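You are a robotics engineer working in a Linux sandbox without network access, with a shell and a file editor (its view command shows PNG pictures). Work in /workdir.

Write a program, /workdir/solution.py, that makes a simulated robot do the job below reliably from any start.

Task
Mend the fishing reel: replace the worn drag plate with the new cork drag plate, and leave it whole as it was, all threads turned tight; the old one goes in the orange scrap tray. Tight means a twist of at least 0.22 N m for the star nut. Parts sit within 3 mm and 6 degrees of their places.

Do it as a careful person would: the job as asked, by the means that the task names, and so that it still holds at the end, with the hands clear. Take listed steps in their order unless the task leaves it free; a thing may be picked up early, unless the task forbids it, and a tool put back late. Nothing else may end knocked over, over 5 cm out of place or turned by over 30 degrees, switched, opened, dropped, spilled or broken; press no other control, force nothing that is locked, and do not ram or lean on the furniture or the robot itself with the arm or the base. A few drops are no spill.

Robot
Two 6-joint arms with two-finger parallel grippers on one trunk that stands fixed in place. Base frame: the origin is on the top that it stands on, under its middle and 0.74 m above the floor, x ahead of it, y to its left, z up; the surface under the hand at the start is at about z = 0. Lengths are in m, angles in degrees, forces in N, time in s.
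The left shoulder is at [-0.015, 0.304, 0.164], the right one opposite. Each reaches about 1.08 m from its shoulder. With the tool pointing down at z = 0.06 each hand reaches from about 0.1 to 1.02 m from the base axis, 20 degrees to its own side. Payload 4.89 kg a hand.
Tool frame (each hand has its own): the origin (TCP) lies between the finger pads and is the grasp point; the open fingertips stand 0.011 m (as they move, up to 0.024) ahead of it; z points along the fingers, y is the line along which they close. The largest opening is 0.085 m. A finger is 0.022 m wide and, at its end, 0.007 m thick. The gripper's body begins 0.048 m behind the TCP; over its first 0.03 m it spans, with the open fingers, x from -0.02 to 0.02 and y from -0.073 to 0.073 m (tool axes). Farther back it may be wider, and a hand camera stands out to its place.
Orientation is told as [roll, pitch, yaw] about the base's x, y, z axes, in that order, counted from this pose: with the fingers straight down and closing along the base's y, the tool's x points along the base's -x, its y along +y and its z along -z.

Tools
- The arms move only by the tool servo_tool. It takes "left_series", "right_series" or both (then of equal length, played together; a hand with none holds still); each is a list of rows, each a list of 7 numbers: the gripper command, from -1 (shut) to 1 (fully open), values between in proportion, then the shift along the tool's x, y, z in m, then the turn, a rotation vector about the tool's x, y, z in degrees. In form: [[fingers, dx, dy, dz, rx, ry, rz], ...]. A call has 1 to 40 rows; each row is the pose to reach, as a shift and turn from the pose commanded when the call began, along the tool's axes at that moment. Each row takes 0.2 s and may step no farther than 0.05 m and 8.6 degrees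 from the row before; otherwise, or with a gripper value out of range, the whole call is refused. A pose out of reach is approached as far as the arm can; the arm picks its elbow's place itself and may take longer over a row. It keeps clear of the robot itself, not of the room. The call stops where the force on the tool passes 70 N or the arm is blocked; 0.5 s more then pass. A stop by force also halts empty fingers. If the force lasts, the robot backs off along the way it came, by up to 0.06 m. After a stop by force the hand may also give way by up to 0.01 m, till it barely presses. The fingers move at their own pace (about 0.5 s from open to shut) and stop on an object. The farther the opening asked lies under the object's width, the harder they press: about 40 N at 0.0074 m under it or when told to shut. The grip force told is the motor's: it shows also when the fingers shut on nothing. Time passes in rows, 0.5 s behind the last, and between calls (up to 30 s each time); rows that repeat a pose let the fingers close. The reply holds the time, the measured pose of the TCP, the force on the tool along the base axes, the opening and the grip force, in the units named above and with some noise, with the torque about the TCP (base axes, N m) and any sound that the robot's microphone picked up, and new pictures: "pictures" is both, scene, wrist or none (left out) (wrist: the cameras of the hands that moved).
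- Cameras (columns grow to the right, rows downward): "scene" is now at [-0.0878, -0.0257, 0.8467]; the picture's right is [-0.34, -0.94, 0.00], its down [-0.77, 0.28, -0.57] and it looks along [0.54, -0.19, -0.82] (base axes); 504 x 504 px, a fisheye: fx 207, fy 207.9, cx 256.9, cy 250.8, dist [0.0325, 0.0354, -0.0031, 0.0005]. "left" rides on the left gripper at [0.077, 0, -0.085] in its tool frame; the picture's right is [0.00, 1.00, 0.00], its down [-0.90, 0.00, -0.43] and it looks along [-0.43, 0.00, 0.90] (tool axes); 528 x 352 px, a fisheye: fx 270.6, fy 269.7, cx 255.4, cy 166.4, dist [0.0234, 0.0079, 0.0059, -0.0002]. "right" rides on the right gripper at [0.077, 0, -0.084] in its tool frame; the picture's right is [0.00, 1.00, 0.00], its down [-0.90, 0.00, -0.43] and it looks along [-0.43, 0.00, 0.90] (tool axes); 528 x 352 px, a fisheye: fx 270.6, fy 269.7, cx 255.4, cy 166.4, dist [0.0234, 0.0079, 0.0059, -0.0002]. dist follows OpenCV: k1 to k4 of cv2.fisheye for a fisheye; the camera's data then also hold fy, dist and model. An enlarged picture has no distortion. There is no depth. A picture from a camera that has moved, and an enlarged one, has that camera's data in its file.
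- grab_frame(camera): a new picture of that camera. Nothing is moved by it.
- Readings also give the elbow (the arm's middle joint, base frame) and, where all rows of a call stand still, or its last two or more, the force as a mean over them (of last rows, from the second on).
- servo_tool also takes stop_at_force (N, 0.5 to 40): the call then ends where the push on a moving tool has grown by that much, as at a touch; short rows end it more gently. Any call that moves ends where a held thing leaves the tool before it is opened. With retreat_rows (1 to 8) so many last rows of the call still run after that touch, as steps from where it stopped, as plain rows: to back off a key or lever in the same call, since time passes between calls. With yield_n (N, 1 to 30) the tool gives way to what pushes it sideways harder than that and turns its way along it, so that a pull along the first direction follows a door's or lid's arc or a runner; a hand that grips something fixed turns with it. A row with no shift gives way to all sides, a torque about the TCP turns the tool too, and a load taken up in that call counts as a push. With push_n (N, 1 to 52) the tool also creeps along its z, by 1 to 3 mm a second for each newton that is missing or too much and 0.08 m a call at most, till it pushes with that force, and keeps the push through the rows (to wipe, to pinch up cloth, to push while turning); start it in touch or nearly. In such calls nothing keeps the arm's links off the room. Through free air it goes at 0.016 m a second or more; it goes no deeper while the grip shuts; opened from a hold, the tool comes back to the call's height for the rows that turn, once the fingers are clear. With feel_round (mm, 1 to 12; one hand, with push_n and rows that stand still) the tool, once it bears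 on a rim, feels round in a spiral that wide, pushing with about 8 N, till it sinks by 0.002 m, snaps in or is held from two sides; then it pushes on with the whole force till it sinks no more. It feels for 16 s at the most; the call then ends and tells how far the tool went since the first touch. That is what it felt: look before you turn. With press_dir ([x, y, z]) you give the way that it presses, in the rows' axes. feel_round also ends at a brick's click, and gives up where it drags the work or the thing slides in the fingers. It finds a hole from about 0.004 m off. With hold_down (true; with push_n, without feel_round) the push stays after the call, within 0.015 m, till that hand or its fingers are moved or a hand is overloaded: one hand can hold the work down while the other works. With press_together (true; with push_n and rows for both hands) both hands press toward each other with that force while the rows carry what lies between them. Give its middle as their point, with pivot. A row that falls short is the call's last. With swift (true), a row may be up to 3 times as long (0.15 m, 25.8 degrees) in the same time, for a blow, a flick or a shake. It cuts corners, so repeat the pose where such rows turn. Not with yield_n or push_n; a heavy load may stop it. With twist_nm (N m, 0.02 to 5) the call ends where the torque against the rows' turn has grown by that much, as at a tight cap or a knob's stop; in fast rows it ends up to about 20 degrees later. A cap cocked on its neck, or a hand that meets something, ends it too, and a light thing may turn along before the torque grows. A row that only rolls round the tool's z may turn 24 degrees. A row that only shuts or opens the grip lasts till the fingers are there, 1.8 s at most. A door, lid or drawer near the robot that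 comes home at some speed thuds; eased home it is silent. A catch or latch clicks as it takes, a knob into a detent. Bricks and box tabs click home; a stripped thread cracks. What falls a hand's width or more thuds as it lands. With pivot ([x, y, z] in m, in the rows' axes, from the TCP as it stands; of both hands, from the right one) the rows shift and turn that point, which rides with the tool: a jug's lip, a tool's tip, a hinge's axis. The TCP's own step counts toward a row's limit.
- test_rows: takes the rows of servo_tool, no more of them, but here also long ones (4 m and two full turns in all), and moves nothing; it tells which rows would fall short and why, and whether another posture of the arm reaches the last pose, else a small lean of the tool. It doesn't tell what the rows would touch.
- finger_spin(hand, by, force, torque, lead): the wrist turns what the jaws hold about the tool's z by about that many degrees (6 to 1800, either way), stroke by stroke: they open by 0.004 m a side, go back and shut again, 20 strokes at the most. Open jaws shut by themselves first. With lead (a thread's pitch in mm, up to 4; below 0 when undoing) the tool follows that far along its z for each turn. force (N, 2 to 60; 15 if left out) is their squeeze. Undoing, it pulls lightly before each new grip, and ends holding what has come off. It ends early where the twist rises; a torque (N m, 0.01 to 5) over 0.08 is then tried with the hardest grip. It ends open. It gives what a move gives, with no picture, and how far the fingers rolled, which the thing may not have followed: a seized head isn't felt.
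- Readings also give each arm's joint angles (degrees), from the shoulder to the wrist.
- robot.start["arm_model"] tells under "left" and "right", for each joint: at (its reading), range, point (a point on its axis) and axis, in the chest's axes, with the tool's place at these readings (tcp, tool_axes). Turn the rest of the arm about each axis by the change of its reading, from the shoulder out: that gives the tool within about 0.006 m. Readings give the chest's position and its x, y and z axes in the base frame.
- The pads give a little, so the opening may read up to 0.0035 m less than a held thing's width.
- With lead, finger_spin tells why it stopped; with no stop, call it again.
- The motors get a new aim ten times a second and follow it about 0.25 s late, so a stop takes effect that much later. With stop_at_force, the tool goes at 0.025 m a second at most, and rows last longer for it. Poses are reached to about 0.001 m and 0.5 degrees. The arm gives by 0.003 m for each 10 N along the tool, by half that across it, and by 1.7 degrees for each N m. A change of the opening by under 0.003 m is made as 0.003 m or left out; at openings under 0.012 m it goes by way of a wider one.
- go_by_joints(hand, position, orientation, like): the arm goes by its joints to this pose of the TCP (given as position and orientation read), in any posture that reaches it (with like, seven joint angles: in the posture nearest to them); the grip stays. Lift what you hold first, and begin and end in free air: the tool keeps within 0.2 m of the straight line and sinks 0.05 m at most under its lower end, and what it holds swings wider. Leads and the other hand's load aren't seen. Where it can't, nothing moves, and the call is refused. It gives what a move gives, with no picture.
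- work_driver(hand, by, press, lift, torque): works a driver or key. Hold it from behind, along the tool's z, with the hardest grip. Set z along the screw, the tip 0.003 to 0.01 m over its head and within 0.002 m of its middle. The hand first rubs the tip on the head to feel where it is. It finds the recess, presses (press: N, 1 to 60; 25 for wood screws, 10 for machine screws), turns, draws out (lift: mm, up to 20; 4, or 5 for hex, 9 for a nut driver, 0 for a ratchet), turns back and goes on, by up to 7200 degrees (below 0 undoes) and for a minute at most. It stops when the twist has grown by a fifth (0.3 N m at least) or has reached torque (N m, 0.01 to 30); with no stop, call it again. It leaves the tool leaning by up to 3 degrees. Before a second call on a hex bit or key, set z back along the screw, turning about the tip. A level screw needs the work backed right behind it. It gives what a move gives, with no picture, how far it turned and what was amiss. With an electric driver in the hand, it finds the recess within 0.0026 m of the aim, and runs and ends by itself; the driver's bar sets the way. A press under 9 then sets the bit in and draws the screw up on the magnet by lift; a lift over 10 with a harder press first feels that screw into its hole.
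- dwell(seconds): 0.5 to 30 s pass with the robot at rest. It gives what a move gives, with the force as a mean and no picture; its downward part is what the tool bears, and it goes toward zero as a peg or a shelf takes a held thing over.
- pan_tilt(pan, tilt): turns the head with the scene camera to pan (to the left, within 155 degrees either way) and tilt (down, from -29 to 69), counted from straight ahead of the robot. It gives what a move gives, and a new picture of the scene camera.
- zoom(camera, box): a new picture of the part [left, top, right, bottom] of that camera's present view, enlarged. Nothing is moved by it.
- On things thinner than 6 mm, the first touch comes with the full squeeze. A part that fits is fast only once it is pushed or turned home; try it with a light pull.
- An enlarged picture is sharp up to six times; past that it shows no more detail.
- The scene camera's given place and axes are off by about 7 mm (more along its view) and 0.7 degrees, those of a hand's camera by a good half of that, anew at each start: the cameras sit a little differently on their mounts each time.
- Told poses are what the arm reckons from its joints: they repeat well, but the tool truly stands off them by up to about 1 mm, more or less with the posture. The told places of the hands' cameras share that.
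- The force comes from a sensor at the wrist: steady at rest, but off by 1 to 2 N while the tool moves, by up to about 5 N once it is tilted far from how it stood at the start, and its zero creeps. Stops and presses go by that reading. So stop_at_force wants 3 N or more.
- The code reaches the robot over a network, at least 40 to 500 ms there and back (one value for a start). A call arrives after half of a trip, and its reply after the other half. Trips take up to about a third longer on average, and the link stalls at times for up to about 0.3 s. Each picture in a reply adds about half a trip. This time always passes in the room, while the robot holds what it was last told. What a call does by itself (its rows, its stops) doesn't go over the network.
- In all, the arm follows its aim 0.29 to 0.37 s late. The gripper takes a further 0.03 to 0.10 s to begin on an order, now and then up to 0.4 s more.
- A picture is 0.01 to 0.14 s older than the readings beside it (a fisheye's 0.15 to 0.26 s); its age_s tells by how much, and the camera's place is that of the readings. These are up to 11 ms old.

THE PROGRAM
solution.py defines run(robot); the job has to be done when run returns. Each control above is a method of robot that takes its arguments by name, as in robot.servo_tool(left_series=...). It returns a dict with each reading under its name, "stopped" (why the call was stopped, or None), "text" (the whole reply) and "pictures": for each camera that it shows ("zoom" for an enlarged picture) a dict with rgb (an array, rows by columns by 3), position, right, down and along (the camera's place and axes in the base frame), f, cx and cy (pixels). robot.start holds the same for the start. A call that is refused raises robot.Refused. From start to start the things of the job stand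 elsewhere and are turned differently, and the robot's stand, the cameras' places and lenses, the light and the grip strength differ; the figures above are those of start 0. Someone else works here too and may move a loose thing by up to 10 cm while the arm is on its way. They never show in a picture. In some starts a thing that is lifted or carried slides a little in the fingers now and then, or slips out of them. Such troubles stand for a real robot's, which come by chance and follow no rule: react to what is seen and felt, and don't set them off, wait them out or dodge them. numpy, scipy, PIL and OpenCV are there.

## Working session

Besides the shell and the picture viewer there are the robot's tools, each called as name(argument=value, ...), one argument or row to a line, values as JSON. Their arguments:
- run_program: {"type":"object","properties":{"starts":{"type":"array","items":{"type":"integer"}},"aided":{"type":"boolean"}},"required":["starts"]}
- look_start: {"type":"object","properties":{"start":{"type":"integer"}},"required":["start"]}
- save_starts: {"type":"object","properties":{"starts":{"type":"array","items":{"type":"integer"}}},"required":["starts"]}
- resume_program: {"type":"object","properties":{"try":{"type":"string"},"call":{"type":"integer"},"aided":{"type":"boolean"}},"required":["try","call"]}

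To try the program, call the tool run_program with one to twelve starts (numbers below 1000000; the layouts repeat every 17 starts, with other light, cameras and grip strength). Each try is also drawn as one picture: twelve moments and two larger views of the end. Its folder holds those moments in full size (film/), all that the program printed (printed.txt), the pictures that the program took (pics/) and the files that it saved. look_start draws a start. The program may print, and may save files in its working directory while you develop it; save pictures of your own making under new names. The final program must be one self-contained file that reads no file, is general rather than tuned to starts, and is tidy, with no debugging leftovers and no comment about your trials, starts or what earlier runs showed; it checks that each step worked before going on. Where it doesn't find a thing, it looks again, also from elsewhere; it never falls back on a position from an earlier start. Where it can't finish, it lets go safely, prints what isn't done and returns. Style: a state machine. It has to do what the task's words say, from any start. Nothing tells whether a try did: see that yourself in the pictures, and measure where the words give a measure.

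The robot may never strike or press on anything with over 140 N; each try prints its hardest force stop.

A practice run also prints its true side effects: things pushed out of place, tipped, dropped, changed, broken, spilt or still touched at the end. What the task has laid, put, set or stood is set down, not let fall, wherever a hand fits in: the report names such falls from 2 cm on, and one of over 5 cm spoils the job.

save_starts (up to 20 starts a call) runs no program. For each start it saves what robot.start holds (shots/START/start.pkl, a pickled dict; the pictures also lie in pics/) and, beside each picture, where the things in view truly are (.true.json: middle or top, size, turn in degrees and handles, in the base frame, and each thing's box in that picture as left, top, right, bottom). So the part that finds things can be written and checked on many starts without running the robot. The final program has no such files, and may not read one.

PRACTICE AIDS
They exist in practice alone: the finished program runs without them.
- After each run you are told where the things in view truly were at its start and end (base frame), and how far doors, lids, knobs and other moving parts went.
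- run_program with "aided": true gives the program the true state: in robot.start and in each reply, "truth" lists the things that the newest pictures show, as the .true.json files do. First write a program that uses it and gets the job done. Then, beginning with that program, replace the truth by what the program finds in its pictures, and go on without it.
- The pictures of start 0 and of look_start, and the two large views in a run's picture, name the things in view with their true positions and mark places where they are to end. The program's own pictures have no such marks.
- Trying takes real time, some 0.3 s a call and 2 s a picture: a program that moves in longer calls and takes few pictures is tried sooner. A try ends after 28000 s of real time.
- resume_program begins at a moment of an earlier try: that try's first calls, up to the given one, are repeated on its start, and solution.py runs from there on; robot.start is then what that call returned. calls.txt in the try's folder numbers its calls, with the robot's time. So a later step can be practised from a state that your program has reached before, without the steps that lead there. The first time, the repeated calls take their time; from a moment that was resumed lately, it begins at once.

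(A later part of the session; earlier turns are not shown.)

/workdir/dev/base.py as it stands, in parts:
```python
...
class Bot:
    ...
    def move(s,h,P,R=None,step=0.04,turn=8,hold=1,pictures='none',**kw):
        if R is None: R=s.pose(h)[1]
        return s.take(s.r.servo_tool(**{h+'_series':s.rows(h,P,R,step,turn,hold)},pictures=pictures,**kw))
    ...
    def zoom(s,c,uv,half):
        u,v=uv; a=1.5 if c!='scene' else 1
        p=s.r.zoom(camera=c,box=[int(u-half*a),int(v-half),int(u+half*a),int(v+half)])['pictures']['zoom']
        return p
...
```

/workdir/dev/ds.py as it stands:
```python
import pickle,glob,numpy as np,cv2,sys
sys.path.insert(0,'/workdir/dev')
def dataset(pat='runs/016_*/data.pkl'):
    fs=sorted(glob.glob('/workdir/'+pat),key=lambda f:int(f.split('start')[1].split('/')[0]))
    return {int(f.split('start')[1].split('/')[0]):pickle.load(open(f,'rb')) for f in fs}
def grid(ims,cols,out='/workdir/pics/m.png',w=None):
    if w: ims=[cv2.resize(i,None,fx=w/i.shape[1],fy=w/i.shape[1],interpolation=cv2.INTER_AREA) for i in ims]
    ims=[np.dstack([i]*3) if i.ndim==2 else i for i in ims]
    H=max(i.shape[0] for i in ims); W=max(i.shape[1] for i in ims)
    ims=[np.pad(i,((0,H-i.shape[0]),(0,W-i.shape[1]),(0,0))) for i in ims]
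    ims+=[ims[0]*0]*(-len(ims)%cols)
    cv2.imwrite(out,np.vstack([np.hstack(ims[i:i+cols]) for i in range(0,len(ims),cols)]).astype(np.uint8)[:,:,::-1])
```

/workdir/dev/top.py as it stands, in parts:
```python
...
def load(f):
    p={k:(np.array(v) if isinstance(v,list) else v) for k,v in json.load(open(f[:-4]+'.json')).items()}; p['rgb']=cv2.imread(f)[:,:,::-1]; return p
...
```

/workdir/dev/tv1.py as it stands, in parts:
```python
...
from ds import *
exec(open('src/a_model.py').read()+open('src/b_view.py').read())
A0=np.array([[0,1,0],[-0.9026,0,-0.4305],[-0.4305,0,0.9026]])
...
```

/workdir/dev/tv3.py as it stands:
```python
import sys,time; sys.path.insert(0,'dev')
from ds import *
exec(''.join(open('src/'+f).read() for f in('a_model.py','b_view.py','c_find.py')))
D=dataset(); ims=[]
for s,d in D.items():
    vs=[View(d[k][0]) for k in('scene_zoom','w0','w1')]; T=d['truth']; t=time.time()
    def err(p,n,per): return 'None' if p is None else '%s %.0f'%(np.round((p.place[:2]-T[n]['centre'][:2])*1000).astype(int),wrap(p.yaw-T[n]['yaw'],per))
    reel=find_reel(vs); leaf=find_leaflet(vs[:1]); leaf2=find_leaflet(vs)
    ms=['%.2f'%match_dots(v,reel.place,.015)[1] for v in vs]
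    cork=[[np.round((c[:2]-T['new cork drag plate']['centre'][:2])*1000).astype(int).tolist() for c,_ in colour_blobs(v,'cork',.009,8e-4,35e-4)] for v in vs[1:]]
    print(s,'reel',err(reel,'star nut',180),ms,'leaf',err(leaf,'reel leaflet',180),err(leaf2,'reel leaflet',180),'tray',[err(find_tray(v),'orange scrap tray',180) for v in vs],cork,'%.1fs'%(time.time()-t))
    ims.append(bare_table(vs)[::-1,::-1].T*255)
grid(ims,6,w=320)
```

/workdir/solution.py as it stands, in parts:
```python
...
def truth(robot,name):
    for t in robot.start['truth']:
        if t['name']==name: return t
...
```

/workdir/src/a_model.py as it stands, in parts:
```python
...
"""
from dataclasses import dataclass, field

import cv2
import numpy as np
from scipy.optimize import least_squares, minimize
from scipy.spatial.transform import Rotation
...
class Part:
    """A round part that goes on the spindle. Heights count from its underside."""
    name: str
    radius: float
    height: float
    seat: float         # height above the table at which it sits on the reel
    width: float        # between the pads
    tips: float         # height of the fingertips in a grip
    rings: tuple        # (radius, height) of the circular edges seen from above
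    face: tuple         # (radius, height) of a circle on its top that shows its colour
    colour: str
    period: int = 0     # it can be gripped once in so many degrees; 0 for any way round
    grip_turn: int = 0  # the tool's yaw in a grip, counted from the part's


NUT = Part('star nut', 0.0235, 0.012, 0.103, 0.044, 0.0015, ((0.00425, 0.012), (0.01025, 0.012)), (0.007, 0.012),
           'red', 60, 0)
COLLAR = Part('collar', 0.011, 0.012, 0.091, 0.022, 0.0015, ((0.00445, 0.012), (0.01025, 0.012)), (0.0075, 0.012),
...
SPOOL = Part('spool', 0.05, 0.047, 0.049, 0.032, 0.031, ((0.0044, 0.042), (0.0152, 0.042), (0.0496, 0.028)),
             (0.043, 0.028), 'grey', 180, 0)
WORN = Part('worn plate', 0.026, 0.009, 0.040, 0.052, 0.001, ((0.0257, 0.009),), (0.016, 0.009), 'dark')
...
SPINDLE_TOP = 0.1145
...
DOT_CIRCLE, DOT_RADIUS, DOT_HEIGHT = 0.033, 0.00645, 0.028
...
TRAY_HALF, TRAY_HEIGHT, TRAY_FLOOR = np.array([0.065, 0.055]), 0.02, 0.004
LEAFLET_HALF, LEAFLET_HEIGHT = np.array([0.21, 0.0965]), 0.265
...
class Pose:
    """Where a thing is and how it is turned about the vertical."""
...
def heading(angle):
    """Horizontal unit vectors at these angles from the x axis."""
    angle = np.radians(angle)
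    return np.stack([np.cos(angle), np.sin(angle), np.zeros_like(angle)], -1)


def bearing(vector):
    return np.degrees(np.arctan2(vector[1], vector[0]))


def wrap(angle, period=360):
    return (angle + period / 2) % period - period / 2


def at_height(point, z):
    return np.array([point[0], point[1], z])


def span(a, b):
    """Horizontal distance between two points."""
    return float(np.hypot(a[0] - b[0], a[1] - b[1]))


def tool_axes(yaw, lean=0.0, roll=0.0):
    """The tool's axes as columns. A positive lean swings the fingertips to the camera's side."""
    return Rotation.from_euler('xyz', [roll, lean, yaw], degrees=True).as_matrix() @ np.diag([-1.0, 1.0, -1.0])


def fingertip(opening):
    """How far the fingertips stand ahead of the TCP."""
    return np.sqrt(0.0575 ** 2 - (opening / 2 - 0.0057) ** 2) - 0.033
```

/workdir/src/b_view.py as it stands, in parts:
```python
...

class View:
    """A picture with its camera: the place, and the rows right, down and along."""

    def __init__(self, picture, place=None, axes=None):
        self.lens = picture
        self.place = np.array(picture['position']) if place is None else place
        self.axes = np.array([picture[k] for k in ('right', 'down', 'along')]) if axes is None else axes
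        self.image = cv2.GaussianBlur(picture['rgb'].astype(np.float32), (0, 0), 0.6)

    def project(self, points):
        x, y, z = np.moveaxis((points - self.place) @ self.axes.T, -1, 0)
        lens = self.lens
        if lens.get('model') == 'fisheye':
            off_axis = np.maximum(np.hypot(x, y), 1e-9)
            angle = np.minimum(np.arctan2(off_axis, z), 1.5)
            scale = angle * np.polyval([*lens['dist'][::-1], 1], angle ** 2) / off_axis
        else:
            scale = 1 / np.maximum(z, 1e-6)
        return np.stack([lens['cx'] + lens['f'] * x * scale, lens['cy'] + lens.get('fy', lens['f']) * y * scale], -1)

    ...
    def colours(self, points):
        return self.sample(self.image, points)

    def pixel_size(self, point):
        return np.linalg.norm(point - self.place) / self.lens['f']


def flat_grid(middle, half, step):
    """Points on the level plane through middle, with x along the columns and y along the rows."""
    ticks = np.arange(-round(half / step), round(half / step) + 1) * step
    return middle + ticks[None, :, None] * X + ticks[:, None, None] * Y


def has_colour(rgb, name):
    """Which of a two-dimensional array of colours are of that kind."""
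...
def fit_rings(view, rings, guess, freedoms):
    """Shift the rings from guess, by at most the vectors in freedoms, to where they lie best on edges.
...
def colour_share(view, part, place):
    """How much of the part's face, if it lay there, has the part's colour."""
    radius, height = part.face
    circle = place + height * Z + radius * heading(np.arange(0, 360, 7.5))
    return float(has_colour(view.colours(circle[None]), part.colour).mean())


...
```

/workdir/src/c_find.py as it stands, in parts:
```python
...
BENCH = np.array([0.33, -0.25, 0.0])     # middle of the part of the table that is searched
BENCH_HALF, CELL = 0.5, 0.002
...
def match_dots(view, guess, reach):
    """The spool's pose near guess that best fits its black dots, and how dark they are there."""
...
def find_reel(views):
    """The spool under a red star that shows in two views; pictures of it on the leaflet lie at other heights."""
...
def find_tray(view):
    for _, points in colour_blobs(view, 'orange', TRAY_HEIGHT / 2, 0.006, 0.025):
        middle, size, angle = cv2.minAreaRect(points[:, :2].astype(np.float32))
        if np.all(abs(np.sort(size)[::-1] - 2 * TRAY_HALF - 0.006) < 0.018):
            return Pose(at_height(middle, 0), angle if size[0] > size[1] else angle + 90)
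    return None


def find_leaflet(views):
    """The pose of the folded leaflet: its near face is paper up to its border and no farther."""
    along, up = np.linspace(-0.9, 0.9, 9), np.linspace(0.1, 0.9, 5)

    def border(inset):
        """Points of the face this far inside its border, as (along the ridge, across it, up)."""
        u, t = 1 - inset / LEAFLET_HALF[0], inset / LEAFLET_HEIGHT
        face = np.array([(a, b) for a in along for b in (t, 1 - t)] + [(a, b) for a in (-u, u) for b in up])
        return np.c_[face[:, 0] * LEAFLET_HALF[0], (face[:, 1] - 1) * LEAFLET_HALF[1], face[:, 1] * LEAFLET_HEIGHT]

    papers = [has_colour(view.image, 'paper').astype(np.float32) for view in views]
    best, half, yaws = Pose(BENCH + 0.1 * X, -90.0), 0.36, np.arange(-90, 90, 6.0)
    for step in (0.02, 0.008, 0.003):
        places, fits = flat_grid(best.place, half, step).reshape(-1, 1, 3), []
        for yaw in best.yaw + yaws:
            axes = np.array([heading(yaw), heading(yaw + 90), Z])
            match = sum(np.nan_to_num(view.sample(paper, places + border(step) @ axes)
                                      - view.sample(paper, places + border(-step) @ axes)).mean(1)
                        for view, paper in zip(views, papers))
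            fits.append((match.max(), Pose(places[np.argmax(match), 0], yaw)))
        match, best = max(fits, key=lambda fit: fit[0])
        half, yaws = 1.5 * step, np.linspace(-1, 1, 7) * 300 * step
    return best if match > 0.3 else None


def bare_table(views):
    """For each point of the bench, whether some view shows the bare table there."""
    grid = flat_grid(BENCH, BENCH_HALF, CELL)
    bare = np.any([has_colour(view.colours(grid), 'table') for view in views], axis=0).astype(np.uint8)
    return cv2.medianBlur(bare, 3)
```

```bash
cd /workdir && python - <<'EOF'
s=open('src/c_find.py').read()
s=s.replace("""    papers = [has_colour(view.image, 'paper').astype(np.float32) for view in views]
""","""    papers = [np.float32(has_colour(view.image, 'paper')) - has_colour(view.image, 'table') for view in views]
""").replace("return best if match > 0.3 else None","return best if match > 0.6 else None")
open('src/c_find.py','w').write(s)
s=open('src/b_view.py').read()
s=s.replace('''class View:
    """A picture with its camera: the place, and the rows right, down and along."""

    def __init__(self, picture, place=None, axes=None):
        self.lens = picture
        self.place = np.array(picture['position']) if place is None else place
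        self.axes = np.array([picture[k] for k in ('right', 'down', 'along')]) if axes is None else axes
        self.image = cv2.GaussianBlur(picture['rgb'].astype(np.float32), (0, 0), 0.6)
''','''class View:
    """A picture with its camera's place and axes (the rows right, down and along)."""

    def __init__(self, picture, place=None, axes=None):
        self.lens = picture
        self.place = np.array(picture['position']) if place is None else place
        self.axes = np.array([picture[k] for k in ('right', 'down', 'along')]) if axes is None else axes

    @cached_property
    def image(self):
        return cv2.GaussianBlur(self.lens['rgb'].astype(np.float32), (0, 0), 0.6)
''')
s=s.replace('''    def pixel_size(self, point):
        return np.linalg.norm(point - self.place) / self.lens['f']
''','''    def pixel_size(self, point):
        return np.linalg.norm(point - self.place) / self.lens['f']

    def box(self, point, radius):
        """A square of the picture that holds a ball of this radius round the point."""
        size = np.array(self.lens['rgb'].shape[1::-1])
        half = np.clip(radius / self.pixel_size(point), 30, size.min() / 2)
        middle = np.clip(self.project(point), half, size - half)
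        return [int(edge) for edge in (*(middle - half), *(middle + half))]
''')
open('src/b_view.py','w').write(s)
s=open('src/a_model.py').read()
s=s.replace("from dataclasses import dataclass, field\n","from dataclasses import dataclass, replace\nfrom functools import cached_property\n").replace("import least_squares, minimize","import least_squares")
s=s.replace('''    period: int = 0     # it can be gripped once in so many degrees; 0 for any way round
    grip_turn: int = 0  # the tool's yaw in a grip, counted from the part's
''','''    period: int = 0     # the tool's yaw in a grip is the part's plus a multiple of this; 0 for any yaw
''').replace("'red', 60, 0)","'red', 60)").replace("'grey', 180, 0)","'grey', 180)")
open('src/a_model.py','w').write(s)
EOF
python dev/tv3.py | cut -d' ' -f1-22 | sed 's/.*leaf//;s/tray.*//' | tr '\n' ';'
cat > src/d_hand.py <<'EOF'
# ---------------------------------------------------------------- the hand

class Slipped(Exception):
    """The part is no longer in the fingers."""


class Bumped(Exception):
    """A move through what seemed to be free air was stopped."""


class Stuck(Exception):
    """The job cannot go on."""


@dataclass(frozen=True)
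class Stance:
    """A pose of the tool. The yaw is not wrapped, so it also tells how the wrist is wound."""
    place: np.ndarray
    yaw: float
    lean: float = 0.0
    roll: float = 0.0

    @cached_property
    def axes(self):
        return tool_axes(self.yaw, self.lean, self.roll)

    def raised(self, by):
        return replace(self, place=self.place + by * Z)

    def at(self, z):
        return replace(self, place=at_height(self.place, z))


class Hand:
    """One arm with its gripper and camera."""

    def __init__(self, robot, side):
        self.robot, self.side, self.reply, self.fingers = robot, side, robot.start, 1.0
        self.base = at_height(robot.start['arm_model'][side]['point'][0], 0)
        camera, stance = View(robot.start['pictures'][side]), self.stance
        self.lens = camera.lens
        self.mount_place = (camera.place - stance.place) @ stance.axes
        self.mount_axes = Rotation.from_matrix(camera.axes @ stance.axes).as_matrix()
        self.mount_error = np.zeros(6)

    def reading(self, name):
        return np.array(self.reply[f'{self.side}_{name}'])

    @property
    def stance(self):
        roll, lean, yaw = self.reading('orientation')
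        joints = self.reading('joint angles')
        wound = joints[0] - joints[6]
        return Stance(self.reading('position'), wound + wrap(yaw - wound), lean, roll)

    @property
    def opening(self):
        return float(self.reading('grip_width'))

    def arm_bearing(self, point):
        """The shoulder's angle with the wrist over this point: the yaw in the middle of the wrist's range."""
        return bearing(point - self.base) - np.degrees(np.arcsin(min(0.134 / span(point, self.base), 1)))

    # seeing

    def view(self, picture, stance):
        axes = self.mount_axes @ stance.axes.T
        place = stance.place + stance.axes @ self.mount_place + self.mount_error[:3] @ axes
        return View(picture, place, Rotation.from_rotvec(self.mount_error[3:]).as_matrix() @ axes)

    def look(self):
        return self.view(self.robot.grab_frame(camera=self.side)['pictures'][self.side], self.stance)

    def look_at(self, point, radius):
        box = self.view(self.lens, self.stance).box(point, radius)
        return self.view(self.robot.zoom(camera=self.side, box=box)['pictures']['zoom'], self.stance)

    # moving

    def play(self, rows, **options):
        """Run rows of (shift, turn) and tell whether something stopped them."""
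        series = [[self.fingers, *map(float, shift), *map(float, turn)] for shift, turn in rows]
        self.reply = self.robot.servo_tool(**{f'{self.side}_series': series}, pictures='none', **options)
        if 'left the tool' in (self.reply['stopped'] or ''):
            raise Slipped
        return bool(self.reply['stopped'])

    def rows_to(self, path):
        start = self.stance
        return [((s.place - start.place) @ start.axes, Rotation.from_matrix(start.axes.T @ s.axes).as_rotvec(True))
                for s in path]

    def path(self, start, *stances):
        """Steps from stance to stance that swing round the arm's base instead of cutting close to it."""
        def polar(s):
            return np.array([span(s.place, self.base), bearing(s.place - self.base), s.place[2], s.yaw, s.lean, s.roll])

        steps = []
        for a, b in zip(map(polar, (start, *stances)), map(polar, stances)):
            change = b - a
            length = np.linalg.norm([change[0], np.radians(change[1]) * max(a[0], b[0]), change[2]])
            count = int(max(length / 0.04, abs(change[3:]).sum() / 8)) + 1
            for radius, angle, z, *turn in np.linspace(a, b, count + 1)[1:]:
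                steps.append(Stance(self.base + radius * heading(angle) + z * Z, *turn))
        return steps

    def reaches(self, path):
        rows = self.rows_to(path[::-(len(path) // 40 + 1)][::-1])
        series = [[self.fingers, *map(float, shift), *map(float, turn)] for shift, turn in rows]
        return 'every row is in reach' in self.robot.test_rows(**{f'{self.side}_series': series})['text']

    def go(self, *stances):
        path = self.path(self.stance, *stances)
        path.append(path[-1])
        for first in range(0, len(path), 40):
            if self.play(self.rows_to(path[first:first + 40])):
                raise Bumped

    def settle(self, stance):
        """Go to a nearby stance and take out what the joints' friction leaves over."""
        for _ in range(3):
            now = self.stance
            turn = Rotation.from_matrix(now.axes.T @ stance.axes).magnitude()
            if span(now.place, stance.place) < 0.0003 and abs(now.place[2] - stance.place[2]) < 0.0006 and turn < 0.006:
                return
            self.go(stance)

    def lift(self, by, force=None):
        """Move straight up, or down if by is negative; with a force, tell whether a touch ended the move."""
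        count = int(abs(by) / (0.004 if force else 0.02)) + 1
        shift = by * Z @ self.stance.axes
        rows = [(shift * min(k / count, 1), np.zeros(3)) for k in range(1, count + 2)]
        if force:
            return self.play(rows, stop_at_force=force)
        if self.play(rows):
            raise Bumped
        return False

    def spin(self, angle, pitch=0.0, step=22.0, **options):
        """Turn about the tool's axis, clockwise from above for a positive angle, following a thread's pitch."""
        angles = np.linspace(0, angle, int(abs(angle) / step) + 2)[1:]
        return self.play([(pitch * a / 360 * Z, a * Z) for a in angles], **options)

    def set_fingers(self, opening):
        self.fingers = float(np.clip(2 * opening / 0.085 - 1, -1, 1))
        self.play([(np.zeros(3), np.zeros(3))])


EOF
cat > src/e_room.py <<'EOF'
# ---------------------------------------------------------------- keeping clear

def block(middle, yaw, half_length, half_width, top):
    """An upright solid standing on the table: (x, y, yaw, half length, half width, rounding, top)."""
    return middle[0], middle[1], yaw, half_length, half_width, 0, top


def column(middle, radius, top):
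    return middle[0], middle[1], 0, 0, 0, radius, top


def part_solids(part, place):
    if part is SPOOL:
        return [column(place, part.radius, place[2] + DOT_HEIGHT), column(place, 0.045, place[2] + part.height)]
    return [column(place, part.radius, place[2] + part.height)]


def reel_solids(reel):
    """The back plate and the spindle, and beside them the wooden block, the reel's foot and the brackets."""
    side = heading(reel.yaw + 90)
    return [column(reel.place, 0.056, 0.032), column(reel.place, 0.004, SPINDLE_TOP),
            block(reel.place + 0.027 * side, reel.yaw, 0.042, 0.073, 0.023),
            block(reel.place + 0.065 * side, reel.yaw, 0.036, 0.015, 0.052),
            block(reel.place + 0.06 * side, reel.yaw, 0.065, 0.015, 0.012)]


def tray_solids(tray):
    """The four walls."""
    length, width = TRAY_HALF
    return [block(tray.place + out * heading(tray.yaw + turn), tray.yaw + turn, 0.003, half, TRAY_HEIGHT)
            for turn, out, half in zip((0, 90, 180, 270), (length, width) * 2, (width, length) * 2)]


def leaflet_solids(leaflet):
    """The tent as a flight of steps."""
    return [block(leaflet.place, leaflet.yaw, LEAFLET_HALF[0] + 0.01, LEAFLET_HALF[1] * (1 - k / 9) + 0.005,
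                  LEAFLET_HEIGHT * (k + 1) / 9) for k in range(9)]


def clearance(balls, solids):
    """The smallest gap between any of the balls (x, y, z, radius) and any of the solids."""
    x, y, yaw, half_length, half_width, rounding, top = np.array(solids).T
    dx, dy = balls[:, :1] - x, balls[:, 1:2] - y
    cos, sin = np.cos(np.radians(yaw)), np.sin(np.radians(yaw))
    beyond = np.maximum([abs(dx * cos + dy * sin) - half_length, abs(dy * cos - dx * sin) - half_width], 0)
    aside, above = np.hypot(*beyond) - rounding, balls[:, 2:3] - top
    gap = np.where((aside > 0) & (above > 0), np.hypot(aside, above), np.maximum(aside, above))
    return float((gap - balls[:, 3:]).min())


def hand_balls(stance, opening):
    """Balls that cover the fingers, the gripper's body, the camera and the wrist."""
    tip, pad = fingertip(opening), opening / 2
    half = [(x, pad + 0.004, tip - back, 0.0045) for x in (-0.007, 0.007) for back in (0.004, 0.012, 0.022)]
    half += [(0, pad + 0.012, tip - 0.038, 0.014), (0, max(pad + 0.016, 0.045), -0.042, 0.018),
             (0, 0.03, -0.068, 0.022), (0.075, 0.02, -0.098, 0.026)]
    balls = np.array(half + [(x, -y, z, radius) for x, y, z, radius in half]
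                     + [(0, 0, -0.068, 0.02), (0, 0, -0.11, 0.043), (0, 0, -0.16, 0.046), (0, 0, -0.24, 0.065)])
    return np.c_[stance.place + balls[:, :3] @ stance.axes.T, balls[:, 3]]


def part_balls(part, place):
    """Balls over the part's underside."""
    points = [place + share * part.radius * heading(np.arange(0, 360, 30.0)) for share in (0.3, 0.65, 1)]
    return np.c_[np.concatenate(points), np.full(36, 0.002)]


def grip_stance(part, place, yaw, lean=0.0):
    """The stance in which the pads hold a part that lies at place, with their lowest corner part.tips above it."""
    off_middle = min(abs(lean) / 5000, 0.004) * np.sign(lean)
    tip = place + (part.tips + (0.011 - abs(off_middle)) * np.sin(np.radians(abs(lean)))) * Z
    return Stance(tip - tool_axes(yaw, lean) @ [-off_middle, 0, fingertip(part.width)], yaw, lean)


EOF
```

```text
 [40 21] -0 [-6  4] 1 ; [0 2] 0 [0 4] -1 ; [-13   1] -0 [-12   1] -1 ; [-10   9] 0 [-1  0] -1 ; [-17   7] -1 [-16   7] -1 ; [14 -7] 1 [ 2 -4] -1 ; [-3  0] 0 [ 2 -8] -1 ; [  2 -16] 1 [  2 -14] 1 ; [-3  6] 0 [5 9] 0 ; [-20   1] 0 [-5  2] 1 ; [1 8] -1 [ 3 -1] -1 ; [  2 -10] -1 [5 1] -2 ;
```

```bash
cd /workdir && cat > src/f_cell.py <<'EOF'
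# ---------------------------------------------------------------- the work place: what is where, and safe moves in it

WRIST_RANGE = 165
MARGIN = 0.012          # gap kept to everything on the way
SPARE = 0.018           # how much wider than a part the fingers open
OUTLOOKS = (Stance(np.array([0.36, -0.36, 0.33]), 0, 25), Stance(np.array([0.27, -0.2, 0.33]), 45, 20),
            Stance(np.array([0.4, -0.15, 0.36]), -40, 25), Stance(np.array([0.2, -0.15, 0.33]), 110, 20),
            Stance(np.array([0.45, -0.45, 0.33]), -90, 20))


@dataclass
class Hold:
    """How a part sits in the fingers: its place in the tool's frame, its yaw from the tool's, and the tool's lean."""
    part: Part
    offset: np.ndarray
    yaw: float
    lean: float

    def place(self, stance):
        return stance.place + stance.axes @ self.offset

    def stance(self, place, yaw):
        return Stance(place - tool_axes(yaw, self.lean) @ self.offset, yaw, self.lean)


class Cell:
    """What the robot knows of the table, and the moves and looks that rest on it."""

    def __init__(self, robot):
        self.robot = robot
        self.hand = Hand(robot, 'right')
        self.reel = self.tray = self.leaflet = self.bare = None
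        self.stack = [WORN, SPOOL, COLLAR, NUT]     # on the spindle, lowest first
        self.lying = {}                             # the pose of each loose part that has been seen
        self.hold = None

    def seat(self, part):
        return at_height(self.reel.place, part.seat)

    def solids(self, spindle=True, without=None):
        solids = [column((0, 0), 0.05, 0.1), column(self.hand.base, 0.08, 0.1), *leaflet_solids(self.leaflet),
                  *tray_solids(self.tray), *reel_solids(self.reel)]
        if spindle:
            solids.append(column(self.reel.place, 0.004, SPINDLE_TOP))
            solids += [solid for part in self.stack for solid in part_solids(part, self.seat(part))]
        return solids + [solid for part, pose in self.lying.items() if part is not without
                         for solid in part_solids(part, pose.place)]

    # moving

    def route(self, goal, opening):
        """Stances that lead up, across and down to the goal, as low as is safe; None if there are none."""
        start, solids = self.hand.stance, self.solids()
        for z in np.arange(max(start.place[2], goal.place[2]), 0.43, 0.015):
            across = [start.at(z), *self.hand.path(start.at(z), goal.at(z), step=0.012)]
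            balls = [hand_balls(s, opening) for s in across]
            if self.hold:
                balls += [part_balls(self.hold.part, self.hold.place(s)) for s in across]
            if clearance(np.concatenate(balls), solids) >= MARGIN:
                break
        else:
            return None
        middle = Stance((start.place + goal.place) / 2, (start.yaw + goal.yaw) / 2, (start.lean + goal.lean) / 2)
        outward = 0.1 * heading(bearing(middle.place - self.hand.base))
        for detour in ([], [replace(middle, place=at_height(middle.place + outward, 0.33))]):
            route = [start.at(z), *detour, goal.at(z), goal]
            if self.hand.reaches(self.hand.path(start, *route)):
                return route
        return None

    def travel(self, stances, solids=None, above=0.0, wound=0):
        """Go to above the best of these stances: upright, clear of things, with the wrist wound about so far.

        Returns the stance chosen, or None if none is clear and in reach.
        """
        hand, ranked = self.hand, []
        solids = self.solids() if solids is None else solids
        opening = self.hold.part.width if self.hold else hand.opening
        for stance in stances:
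            wrist = stance.place - 0.242 * stance.axes[:, 2]
            middle = hand.arm_bearing(wrist)
            winding = wrap(middle - stance.yaw)
            gap = clearance(hand_balls(stance, opening), solids)
            if abs(winding) <= WRIST_RANGE and span(wrist, hand.base) > 0.245 and gap > 0:
                cost = abs(stance.lean) / 15 + 150 * max(0.015 - gap, 0) + abs(winding - wound) / 150
                ranked.append((cost, replace(stance, yaw=middle - winding)))
        for _, stance in sorted(ranked, key=lambda pair: pair[0])[:24]:
            if hand.reaches([stance]) and (route := self.route(stance.raised(above), opening)):
                hand.go(*route)
                return stance
        return None

    def free_spots(self, part):
        """Places on the bare table with room for the part and the fingers, nearest to the reel first."""
        room = cv2.distanceTransform(self.bare, cv2.DIST_L2, 5)[::10, ::10] * CELL
        need, solids = part.radius + 0.045, self.solids()
        spots = [spot for spot in flat_grid(BENCH, BENCH_HALF, CELL)[::10, ::10][room > need]
                 if 0.3 < span(spot, self.hand.base) < 0.65 and span(spot, (0, 0)) > 0.2
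                 and clearance(np.array([[*spot, need]]), [solid[:6] + (1,) for solid in solids]) > 0]
        return sorted(spots, key=lambda spot: span(spot, self.reel.place))

    # looking

    def face(self, point, height, turns=(0, 45, -45, 90, -90), lean=20):
        """Bring the camera to look down on the point from this height over it; False if it can't get there."""
        stances = []
        for yaw in bearing(point - self.hand.base) + np.array(turns):
            stance = Stance(np.zeros(3), yaw, lean)
            camera = self.hand.view(self.hand.lens, stance)
            sight = camera.axes[2] - 0.15 * camera.axes[1]
            stances.append(replace(stance, place=point + sight * height / sight[2] - camera.place))
        return self.travel(stances) is not None

    def see(self, part, guess, freedoms):
        reach = max(np.linalg.norm(freedom) for freedom in freedoms)
        view = self.hand.look_at(guess + part.face[1] * Z, part.radius + reach + 0.004)
        return see_part(view, part, guess, freedoms)

    def see_on_spindle(self, part):
        """The part's pose if it is on the spindle, at its seat or above."""
        half = (SPINDLE_TOP - part.seat) / 2 + 0.002
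        return self.see(part, self.seat(part) + (half - 0.002) * Z, [half * Z, 0.0005 * X, 0.0005 * Y])

    def check_hold(self):
        """Measure how the part sits in the fingers now, and return its place."""
        hold, stance = self.hold, self.hand.stance
        guess = hold.place(stance)
        view = self.hand.look_at(guess + hold.part.face[1] * Z, hold.part.radius + 0.008)
        pose = see_part(view, hold.part, guess, [0.002 * X, 0.002 * Y])
        if pose is None or span(pose.place, guess) > 0.001:
            sight = guess + hold.part.face[1] * Z - view.place
            pose = see_part(view, hold.part, guess, [0.006 * X, 0.006 * Y, 0.012 * sight / np.linalg.norm(sight)])
        if pose is None:
            if abs(self.hand.opening - hold.part.width) > 0.004:
                raise Slipped
            return guess
        hold.offset = (pose.place - stance.place) @ stance.axes
        if hold.part.period:
            hold.yaw += wrap(pose.yaw - stance.yaw - hold.yaw, hold.part.period)
        return pose.place

    def search(self, part, near):
        """Look round for a loose part, first about the place where it was last known; its pose, or None."""
        for attempt in range(3 + len(OUTLOOKS)):
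            if attempt < 3:
                turns = np.array([0, 30, -30]) + (0, 100, -100)[attempt]
                arrived = self.face(at_height(near, 0), 0.3, turns)
            else:
                arrived = self.travel([OUTLOOKS[attempt - 3]])
            if arrived and (pose := self.spot(part, self.hand.look(), near)):
                return pose
        return None

    def spot(self, part, view, near):
        """Enlarge the likeliest places of the part in a wide view, until it is found at one of them."""
        for guess in likely_places(view, part, near):
            sight = np.linspace(view.place, guess, 30)
            if clearance(np.c_[sight, np.zeros(30)], leaflet_solids(self.leaflet)) < -0.012:
                continue
            if pose := self.see(part, guess, [0.012 * X, 0.012 * Y]):
                return pose
        return None

    def in_tray(self, place, margin):
        offset = place - self.tray.place
        return all(abs(offset @ heading(self.tray.yaw + turn)) < half - margin for turn, half in zip((0, 90), TRAY_HALF))

    def find_tray_again(self):
        for turns in ((0, 30, -30), (90, 120), (-90, -120)):
            if self.face(self.tray.place, 0.32, turns) and (tray := find_tray(self.hand.look())):
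                self.tray = tray
                return


EOF
cat > src/g_job.py <<'EOF'
# ---------------------------------------------------------------- the job

MENDED = [CORK, SPOOL, COLLAR, NUT]
ALL_YAWS = np.arange(0, 360, 15.0)
TOUCH = 4.0             # N
TIGHT = 0.33            # N m


class Job(Cell):
    """The state machine. Each state does one step, checks it and returns the state that follows."""

    def __init__(self, robot):
        super().__init__(robot)
        self.part = NUT             # the part being dealt with
        self.threaded = True        # the nut is on its thread
        self.tight = False          # and has been tightened on the mended reel
        self.askew = False          # the top part of the stack has to be put on afresh
        self.scrapped = False
        self.spool_yaw = 0.0
        self.setbacks = 0

    def run(self):
        state = self.survey
        try:
            while state:
                try:
                    state = state()
                except (Slipped, Bumped):
                    self.setback('parts keep slipping or the hand keeps being stopped')
                    state = self.recover
        except (Stuck, self.robot.Refused) as trouble:
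            self.give_up(trouble)

    def setback(self, why):
        self.setbacks += 1
        if self.setbacks > 30:
            raise Stuck(why)

    def arrive(self, stances, **options):
        stance = self.travel(stances, **options)
        if stance is None:
            raise Stuck(f'no clear way to handle the {self.part.name}')
        return stance

    # getting to know the table

    def survey(self):
        hand, left = self.hand, Hand(self.robot, 'left')
        left.go(left.stance.at(0.45), Stance(np.array([0.37, 0.09, 0.55]), left.stance.yaw))
        self.robot.pan_tilt(pan=-20, tilt=58)
        views = [View(self.robot.zoom(camera='scene', box=[150, 135, 365, 350])['pictures']['zoom'])]
        for outlook in OUTLOOKS:
            hand.go(hand.stance.at(max(hand.stance.place[2], outlook.place[2])), outlook)
            views.append(hand.look())
            if len(views) < 3:
                continue
            self.reel, self.leaflet = find_reel(views), find_leaflet(views)
            self.tray = next(filter(None, map(find_tray, views[::-1])), None)
            if self.reel and self.leaflet and self.tray:
                self.bare = bare_table(views)
                self.reel.yaw += 180 * (heading(self.reel.yaw + 90) @ (self.leaflet.place - self.reel.place) < 0)
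                if cork := self.spot(CORK, views[-1], self.reel.place):
                    self.lying[CORK] = cork
                return self.calibrate
        raise Stuck('the reel, the tray and the leaflet were not all found')

    def calibrate(self):
        """Find the spindle's axis and the camera's true place on the hand from the spool's dots, seen from all round."""
        hand, shots = self.hand, []
        middle = hand.arm_bearing(self.reel.place)
        for turn, z, lean in ((0, 0.2, 0), (-115, 0.16, 0), (0, 0.16, 20), (115, 0.16, 0)):
            if self.travel([Stance(at_height(self.reel.place, z), middle + turn, lean)]):
                shots.append((hand.look_at(self.seat(SPOOL) + DOT_HEIGHT * Z, 0.064).lens, hand.stance))
        for _ in range(2):
            self.reel, misfit = fit_mount(hand, shots, self.reel)
        if misfit > 0.0004:
            self.setback('the spool could not be measured')
            return self.survey
        self.spool_yaw = self.reel.yaw
        return self.decide

    def decide(self):
        if self.askew or WORN in self.stack:
            self.part = self.stack[-1]
            return self.unscrew if self.threaded else self.take_off
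        if not self.scrapped:
            self.part = WORN
            return self.fetch
        if self.stack != MENDED:
            self.part = MENDED[len(self.stack)]
            return self.fetch
        self.part = NUT
        return self.finish if self.tight else self.screw

    # taking hold

    def grip_stances(self, pose, leans):
        part = self.part
        yaws = pose.yaw + np.arange(0, 360, part.period) if part.period else ALL_YAWS
        return [grip_stance(part, pose.place, yaw, lean) for lean in leans for yaw in yaws]

    def grip(self, pose, stance):
        """Come down on the part from above the stance and shut the fingers; tell whether they hold it."""
        hand, part = self.hand, self.part
        yaw = stance.yaw + (wrap(pose.yaw - stance.yaw, part.period) if part.period else 0)
        stance = grip_stance(part, pose.place, yaw, stance.lean)
        hand.settle(stance.at(hand.stance.place[2]))
        if not hand.lift(stance.place[2] - hand.stance.place[2], force=8):
            hand.settle(stance)
            hand.set_fingers(0)
            if abs(hand.opening - part.width + 0.0005) < 0.0025:
                now = hand.stance
                offset = (pose.place - now.place) @ now.axes * (1, 0, 1)
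                self.hold = Hold(part, offset, pose.yaw - now.yaw, stance.lean)
                return True
            hand.set_fingers(part.width + SPARE)
        hand.lift(0.03)
        self.setback(f'the {part.name} could not be gripped')
        return False

    def release(self):
        self.hand.set_fingers(self.part.width + SPARE)
        self.hold = None

    def grip_on_spindle(self, wound=0):
        part = self.part
        self.hand.set_fingers(part.width + SPARE)
        pose, leans = Pose(self.seat(part), self.spool_yaw), [25 if part.width == WORN.width else 0]
        solids = self.solids(spindle=False)
        stance = self.arrive(self.grip_stances(pose, leans), solids=solids, above=0.03, wound=wound)
        seen = self.see_on_spindle(part)
        if seen is None:
            raise Slipped
        pose.yaw += wrap(seen.yaw - pose.yaw, part.period or 360)
        if seen.place[2] > part.seat + 0.002:
            pose.place = at_height(pose.place, seen.place[2])
        if part.period and abs(wrap(pose.yaw - stance.yaw, part.period)) > 5:
            stance = self.arrive(self.grip_stances(pose, leans), solids=solids, above=0.03, wound=wound)
        return self.grip(pose, stance)

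    # the star nut

    def winding(self):
        return float(self.hand.reading('joint angles')[6])

    def regrip_nut(self, z, sense):
        """Let go of the nut, wind the wrist back by whole arms against the sense of turning, and grip it again."""
        hand = self.hand
        yaw = hand.stance.yaw
        back = -sense * 60 * ((sense * self.winding() + WRIST_RANGE + 3) // 60)
        self.release()
        hand.spin(back)
        hand.settle(grip_stance(NUT, at_height(self.reel.place, z), yaw - back))
        hand.set_fingers(0)
        self.hold = Hold(NUT, (at_height(self.reel.place, z) - hand.stance.place) @ hand.stance.axes, 0, 0)
        return abs(hand.opening - NUT.width) < 0.002

    def unscrew(self):
        hand = self.hand
        if not self.grip_on_spindle(wound=WRIST_RANGE):
            return self.decide
        z = self.hold.place(hand.stance)[2]
        for _ in range(16):
            yaw = hand.stance.yaw
            hand.spin(-WRIST_RANGE - self.winding(), PITCH, twist_nm=1.5)
            z += (hand.stance.yaw - yaw) / 360 * PITCH
            if z > NUT.seat + 0.004 and not hand.lift(0.004, force=TOUCH):
                self.threaded = False
                return self.lift_off
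            if not self.regrip_nut(z, -1):
                raise Slipped
        raise Stuck('the star nut does not come off')

    def screw(self):
        raise Stuck('screw')

    # off the spindle

    def take_off(self):
        return self.lift_off if self.grip_on_spindle() else self.decide

    def lift_off(self):
        hand, part = self.hand, self.part
        for _ in range(4):
            rise = SPINDLE_TOP + MARGIN + 0.003 - self.hold.place(hand.stance)[2]
            if not hand.lift(rise, force=12):
                break
        else:
            raise Stuck(f'the {part.name} does not come off the spindle')
        self.check_hold()
        self.stack.pop()
        self.askew = False
        return self.scrap if part is WORN else self.park if WORN in self.stack else self.put_on

    def set_down(self, spot, yaws):
        """Lower the part to the spot and let go if it has come to rest there; tell whether it has."""
        hand, hold = self.hand, self.hold
        stance = self.travel([hold.stance(spot, yaw) for yaw in yaws], above=0.03)
        if stance is None:
            return False
        touched = hand.lift(-0.034, force=TOUCH)
        place = hold.place(hand.stance)
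        if place[2] > spot[2] + 0.003:
            place = self.check_hold()
        if not touched or place[2] > spot[2] + 0.005:
            hand.lift(0.04)
            self.setback(f'the {self.part.name} could not be set down')
            return False
        self.lying[self.part] = Pose(at_height(place, spot[2]), hand.stance.yaw + hold.yaw)
        self.release()
        hand.lift(0.035)
        return True

    def park(self):
        part, tried = self.part, []
        for spot in self.free_spots(part):
            if all(span(spot, other) > 0.06 for other in tried):
                tried.append(spot)
                if self.set_down(spot, ALL_YAWS):
                    return self.decide
        raise Stuck(f'no room for the {part.name}')

    def scrap(self):
        if not self.set_down(self.tray.place + TRAY_FLOOR * Z, ALL_YAWS):
            self.setback('the worn plate does not go into the tray')
            self.find_tray_again()
            return self.scrap
        pose = self.see(WORN, self.lying[WORN].place, [0.012 * X, 0.012 * Y])
        self.find_tray_again()
        self.scrapped = pose is not None and self.in_tray(pose.place, WORN.radius)
        return self.decide

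    # onto the spindle

    def fetch(self):
        hand, part = self.hand, self.part
        if part not in self.lying:
            return self.recover
        known = self.lying[part]
        hand.set_fingers(part.width + SPARE)
        stance = self.arrive(self.grip_stances(known, (0, 15, 25, 35)), solids=self.solids(without=part), above=0.03)
        pose = self.see(part, known.place, [0.012 * X, 0.012 * Y])
        if pose is None:
            self.setback(f'the {part.name} is never where it was seen')
            return self.recover
        pose.yaw = known.yaw + wrap(pose.yaw - known.yaw, part.period or 360)
        self.lying[part] = pose
        if span(pose.place, known.place) > 0.006 or not self.grip(pose, stance):
            return self.fetch
        del self.lying[part]
        hand.lift(0.02)
        self.check_hold()
        if part is WORN:
            return self.scrap
        return self.park if stance.lean and part is not CORK else self.put_on

    def put_on(self):
        hand, hold, part = self.hand, self.hold, self.part
        over = at_height(self.reel.place, SPINDLE_TOP + MARGIN + 0.003)
        yaws = [self.spool_yaw - hold.yaw] if part is SPOOL else ALL_YAWS
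        wound = -WRIST_RANGE if part is NUT else 0
        stance = self.arrive([hold.stance(over, yaw) for yaw in yaws], wound=wound)
        hand.settle(stance)
        lowest = part.seat - 0.002
        if part is CORK and hold.lean < 20:
            lowest = SPINDLE_TOP + 0.0015 - 0.048 - (stance.place[2] - over[2])
        hand.lift(lowest - over[2], force=TOUCH)
        place = hold.place(hand.stance)
        if part is NUT:
            self.stack.append(NUT)
            return self.screw
        if place[2] > SPINDLE_TOP - 0.004:
            raise Stuck('blocked')
        self.release()
        self.stack.append(part)
        hand.lift(0.03)
        pose = self.see_on_spindle(part)
        if pose is None or pose.place[2] > part.seat + 0.002:
            raise Stuck('not seated')
        return self.decide

    # trouble, and the end

    def recover(self):
        raise Stuck('recover')

    def finish(self):
        return None

    def give_up(self, trouble):
        print('Not done:', trouble)


def run(robot):
    Job(robot).run()
EOF
python - <<'EOF'
import re
s=open('/workdir/src/e_room.py').read()
s=s.replace('"""The back plate and the spindle, and beside them the wooden block, the reel\'s foot and the brackets."""','"""The back plate, and beside it the wooden block, the reel\'s foot and the brackets."""').replace("column(reel.place, 0.056, 0.032), column(reel.place, 0.004, SPINDLE_TOP),","column(reel.place, 0.056, 0.032),")
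open('/workdir/src/e_room.py','w').write(s)
s=open('/workdir/src/d_hand.py').read()
s=s.replace("def path(self, start, *stances):","def path(self, start, *stances, step=0.04):").replace("count = int(max(length / 0.04, abs(change[3:]).sum() / 8)) + 1","count = int(max(length / step, abs(change[3:]).sum() / 8)) + 1")
open('/workdir/src/d_hand.py','w').write(s)
s=open('/workdir/src/c_find.py').read()
s=s.rstrip()+'''


def likely_places(view, part, near):
    """Up to five places on the table where a round patch of the part's colour and size shows."""
    grid = flat_grid(BENCH, BENCH_HALF, CELL)
    mask = np.float32(has_colour(view.colours(grid + part.face[1] * Z), part.colour))
    distance = np.linalg.norm(flat_grid(np.zeros(3), 1.5 * part.radius + 0.004, CELL), axis=-1)
    inside = (0.005 < distance) & (distance < part.rings[-1][0] + 0.001)
    outside = (part.radius + 0.003 < distance) & (distance < 1.5 * part.radius + 0.004)
    match = cv2.filter2D(mask, -1, np.float32(inside / inside.sum() - outside / outside.sum()))
    places = []
    while len(places) < 12 and match.max() > 0.3:
        peak = np.unravel_index(np.argmax(match), match.shape)
        places.append((match[peak] - span(grid[peak], near), grid[peak]))
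        match[np.linalg.norm(grid - grid[peak], axis=-1) < 2 * part.radius] = 0
    return [place for _, place in sorted(places, key=lambda pair: -pair[0])[:5]]


def fit_mount(hand, shots, reel):
    """Fit the hand camera's mounting error and the reel's pose to the spool's dots in (picture, stance) shots.

    Leaves the error with the hand, and returns the reel's pose and the typical miss on the spool.
    """
    seen = []
    for shot in shots:
        view = hand.view(*shot)
        spool, _ = match_dots(view, at_height(reel.place, SPOOL.seat), 0.016)
        for angle in DOT_ANGLES:
            yaw = reel.yaw + wrap(spool.yaw - reel.yaw, 180)
            guess = spool.place + DOT_HEIGHT * Z + DOT_CIRCLE * heading(yaw + angle)
            dot, edge = fit_rings(view, [(DOT_RADIUS, 0)], guess, [0.003 * X, 0.003 * Y])
            if edge > 0.5:
                seen.append((shot, angle, view.project(dot), view.pixel_size(dot)))
    if len(seen) < 9:
        return reel, np.inf

    def misses(values):
        hand.mount_error, middle = values[:6], at_height(values[6:8], SPOOL.seat + DOT_HEIGHT)
        return np.concatenate([size * (hand.view(*shot).project(middle + DOT_CIRCLE * heading(values[8] + angle)) - pixel)
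                               for shot, angle, pixel, size in seen] + [values[:3] / 40, values[3:6] / 70])

    fit = least_squares(misses, [*hand.mount_error, *reel.place[:2], reel.yaw], loss='soft_l1', f_scale=0.0002,
                        x_scale=[0.001] * 3 + [0.01] * 3 + [0.001, 0.001, 1], gtol=None)
    return Pose(at_height(fit.x[6:8], 0), fit.x[8]), float(np.percentile(abs(misses(fit.x)), 75))


'''
open('/workdir/src/c_find.py','w').write(s)
EOF
cat > dev/wrap.py <<'EOF'


# ======== dev logging (not part of the final program)
import sys as _sys, pickle as _pickle, traceback as _tb
_log = open('log.txt', 'w'); _n = [0]; _seen = [0]
def LOG(*a): print(*a, file=_log, flush=True)
def _mm(v): return '[' + ' '.join('%.1f' % (1000 * x) for x in v) + ']'
def _chain():
    f, names = _sys._getframe(2), []
    while f and f.f_code.co_name != 'run':
        if not f.f_code.co_name.startswith(('_', '<')) and f.f_code.co_name != 'play': names.append(f.f_code.co_name)
        f = f.f_back
    return '/'.join(names[::-1])
class _Proxy:
    def __init__(s, r): s.r = r; s.start = r.start; s.Refused = r.Refused; s.t = 0; s.tests = 0; s.truth = {}
    def __getattr__(s, name):
        def _call(**kw):
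            r = getattr(s.r, name)(**kw); _n[0] += 1
            for t in r.get('truth', []): s.truth[t['name']] = t
            if name == 'test_rows':
                if 'every row' not in r['text']: LOG(_n[0], '  test', r['text'][:150].replace('\n', ' '))
            elif 'right_position' in r:
                s.t = r['t']
                extra = [l for l in r['text'].split('\n') if l and not l.startswith(('left_', 'right_', 'chest', 'head', 't:', 'stopped'))]
                LOG(_n[0], '%.1f' % r['t'], _chain(), len(kw.get('right_series', [])), {k: v for k, v in kw.items() if 'series' not in k and k != 'pictures'} or '', _mm(r['right_position']), r['right_orientation'], 'F', r['right_ft_force'], 'T', r['right_ft_torque'], 'w%.1f' % (1000 * r['right_grip_width']), 'f%.0f' % r['right_finger_force'], 'j%.0f' % r['right_joint angles'][6], r['stopped'] or '', ' '.join(extra))
            return r
        return _call
_see_part = see_part
def see_part(view, part, guess, freedoms, *a, **k):
    pose = _see_part(view, part, guess, freedoms, *a, **k); _seen[0] += 1
    place, edge = fit_rings(view, part.rings, guess, freedoms)
    LOG('   see%d' % _seen[0], _chain(), part.name, 'OK' if pose else 'NO', _mm(place), 'off', _mm(place - guess), 'edge %.2f col %.2f' % (edge, colour_share(view, part, place)), 'yaw %.1f' % pose.yaw if pose else '')
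    _pickle.dump(({k: v for k, v in view.lens.items() if k != 'rgb'}, cv2.imencode('.png', view.lens['rgb'])[1], view.place, view.axes, part.name, guess, freedoms, place, pose is not None, _chain()), open('see%03d.pkl' % _seen[0], 'wb'))
    return pose
_fit_mount = fit_mount
def fit_mount(hand, shots, reel):
    out = _fit_mount(hand, shots, reel); LOG('   mount', _mm(hand.mount_error[:3]), np.round(np.degrees(hand.mount_error[3:]), 2), _mm(out[0].place), '%.2f misfit %.3f' % (out[0].yaw, 1000 * out[1])); return out
_trail = []
def _state(name):
    f = getattr(Job, name)
    def _g(self, *a):
        LOG('==', name, self.part.name, 'call', _n[0]); _trail.append(name + ':' + self.part.name[:4] if name in ('recover', 'give_up') else '')
        try: return f(self, *a)
        except Exception as e:
            LOG('!!', name, repr(e)); _trail.append('%s@%s:%s' % (type(e).__name__, name, self.part.name[:4])); raise
    setattr(Job, name, _g)
for _s in 'survey calibrate unscrew screw take_off lift_off park scrap fetch put_on recover finish give_up'.split(): _state(_s)
def run(robot):
    p = _Proxy(robot); job = Job(p)
    try: (experiment if 'experiment' in globals() else Job.run)(job)
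    except Exception: LOG(_tb.format_exc()); print(_tb.format_exc()[-900:])
    print('t=%.0f calls=%d setbacks=%d' % (p.t, _n[0], job.setbacks), ' '.join(filter(None, _trail)))
EOF
cat > dev/build.sh <<'EOF'
#!/bin/bash
# build.sh [final | extra files]
cd /workdir
if [ "$1" = final ]; then cat src/*.py > solution.py; else cat src/*.py dev/wrap.py "$@" > solution.py; fi
python -c "import ast;ast.parse(open('solution.py').read())" && python -m pyflakes solution.py 2>/dev/null; true
EOF
chmod +x dev/build.sh; dev/build.sh
cat > dev/tv5.py <<'EOF'
import sys,time; sys.path.insert(0,'dev')
from ds import *
exec(''.join(open(f).read() for f in sorted(glob.glob('src/*.py'))))
class R: pass
for s,d in dataset().items():
    r=R(); r.start=pickle.load(open('shots/%d/start.pkl'%s,'rb')); h=Hand(r,'right'); T=d['truth']; shots=[]
    for k in ('c0','c1','c3','c4'):
        p,(P,A),q=d[k]; ro,le,ya=Rotation.from_matrix(A@np.diag([-1.,1,-1])).as_euler('xyz',degrees=True); shots.append((p,Stance(P,ya,le,ro)))
    reel=Pose(at_height(T['star nut']['centre'],0)+[.006,-.005,0],T['star nut']['yaw']+2); t=time.time()
    for _ in range(2): reel,m=fit_mount(h,shots,reel)
    v=h.view(d['w1'][0],Stance(d['w1'][1][0],45,20))
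    print(s,np.round(h.mount_error[:3]*1000,1),np.round(np.degrees(h.mount_error[3:]),2),np.round((reel.place-T['star nut']['centre'])[:2]*1000,2),'%.2f %.3f %.1fs'%(reel.yaw,m*1000,time.time()-t),[np.round((p-T['new cork drag plate']['centre'])[:2]*1000).tolist() for p in likely_places(v,CORK,reel.place)])
EOF
python dev/tv5.py
```

```text
0 [ 2.  -0.5 -3.7] [-0.09 -0.11 -0.4 ] [ 0.28 -0.8 ] -45.13 0.067 1.5s [[-2.0, -2.0], [242.0, 98.0]]
1 [-3.3 -0.3 -2.4] [0.   0.1  0.29] [0.5  0.03] -44.99 0.069 1.5s [[0.0, 1.0], [266.0, 319.0], [424.0, 267.0]]
2 [-1.2 -3.6 -0. ] [-0.32  0.33 -0.66] [-0.42 -0.4 ] -45.02 0.083 1.4s [[0.0, 0.0]]
3 [-1.4  2.9 -2.4] [0.01 0.23 0.29] [ 0.06 -0.22] -45.01 0.061 1.5s [[0.0, 1.0]]
4 [ 2.7  1.9 -2.9] [-0.56  0.15 -0.27] [ 0.02 -0.46] -45.31 0.069 1.4s [[0.0, 2.0], [266.0, 220.0], [308.0, 178.0], [302.0, 284.0], [564.0, 172.0]]
6 [0.2 0.  1.7] [-0.01 -0.07  0.26] [ 0.28 -0.02] -89.86 0.043 1.4s [[-1.0, -1.0]]
8 [ 3.   0.3 -7.3] [ 0.15 -0.22  0.06] [ 0.36 -0.8 ] -45.04 0.054 1.3s [[1.0, -2.0], [349.0, 68.0], [295.0, 194.0]]
10 [5.2 1.1 1.6] [-0.63  0.33 -0.24] [-0.9   0.25] -90.23 0.052 1.2s [[-1.0, -4.0], [35.0, -106.0], [201.0, -144.0], [233.0, -292.0], [443.0, -364.0]]
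11 [-8.4 -0.5  1.4] [-0.85 -0.55 -0.13] [-0.75 -0.7 ] -45.16 0.087 1.4s [[-2.0, 0.0], [338.0, 302.0]]
13 [-2.5 -0.9 -8.5] [-0.02 -0.31 -0.1 ] [0.02 0.64] -89.84 0.056 1.4s [[-2.0, 1.0], [514.0, 95.0]]
15 [-1.6 -2.5 -7.6] [ 0.06  0.14 -0.2 ] [ 0.45 -0.49] -45.59 0.064 1.4s [[0.0, -3.0], [30.0, 139.0], [164.0, 63.0], [154.0, 209.0]]
16 [-5.1 -1.9 -3.1] [ 0.19 -0.07  0.44] [0.06 0.12] -89.83 0.053 1.6s [[2.0, 1.0], [192.0, 209.0], [558.0, -159.0], [362.0, -61.0], [520.0, -27.0]]
```

run_program(
  starts=[1],
)

```text
start 1: the program ran to its end; ended at 361 s after 242 calls; force stops 0; side effects: rl nut is still touched; picture: runs/017_start1/film.png
truly, at the start (base frame, m): new cork drag plate middle [0.166, -0.323, 0.005], turned 158.0 degrees; reel spool middle [0.251, -0.173, 0.072], turned -45.0 degrees; brass collar middle [0.251, -0.173, 0.097], turned -45.0 degrees; star nut middle [0.251, -0.173, 0.109], turned -45.0 degrees; scrap top [0.473, -0.453, 0.004], turned -31.0 degrees; reel leaflet middle [0.427, 0.029, 0.133], turned -34.0 degrees; orange scrap tray middle [0.473, -0.453, 0.01], turned -31.0 degrees
truly, at the end (base frame, m): new cork drag plate middle [0.251, -0.174, 0.045], turned 143.0 degrees; reel spool middle [0.251, -0.173, 0.073], turned -45.0 degrees; brass collar middle [0.251, -0.174, 0.097], turned -47.0 degrees; star nut middle [0.251, -0.172, 0.12], turned 60.0 degrees; worn drag plate middle [0.468, -0.45, 0.009], turned -107.0 degrees; scrap top [0.473, -0.453, 0.004], turned -31.0 degrees; reel leaflet middle [0.427, 0.029, 0.133], turned -34.0 degrees; orange scrap tray middle [0.473, -0.453, 0.01], turned -31.0 degrees
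Not done: screw
t=361 calls=242 setbacks=0 Stuck@screw:star give_up:star
```

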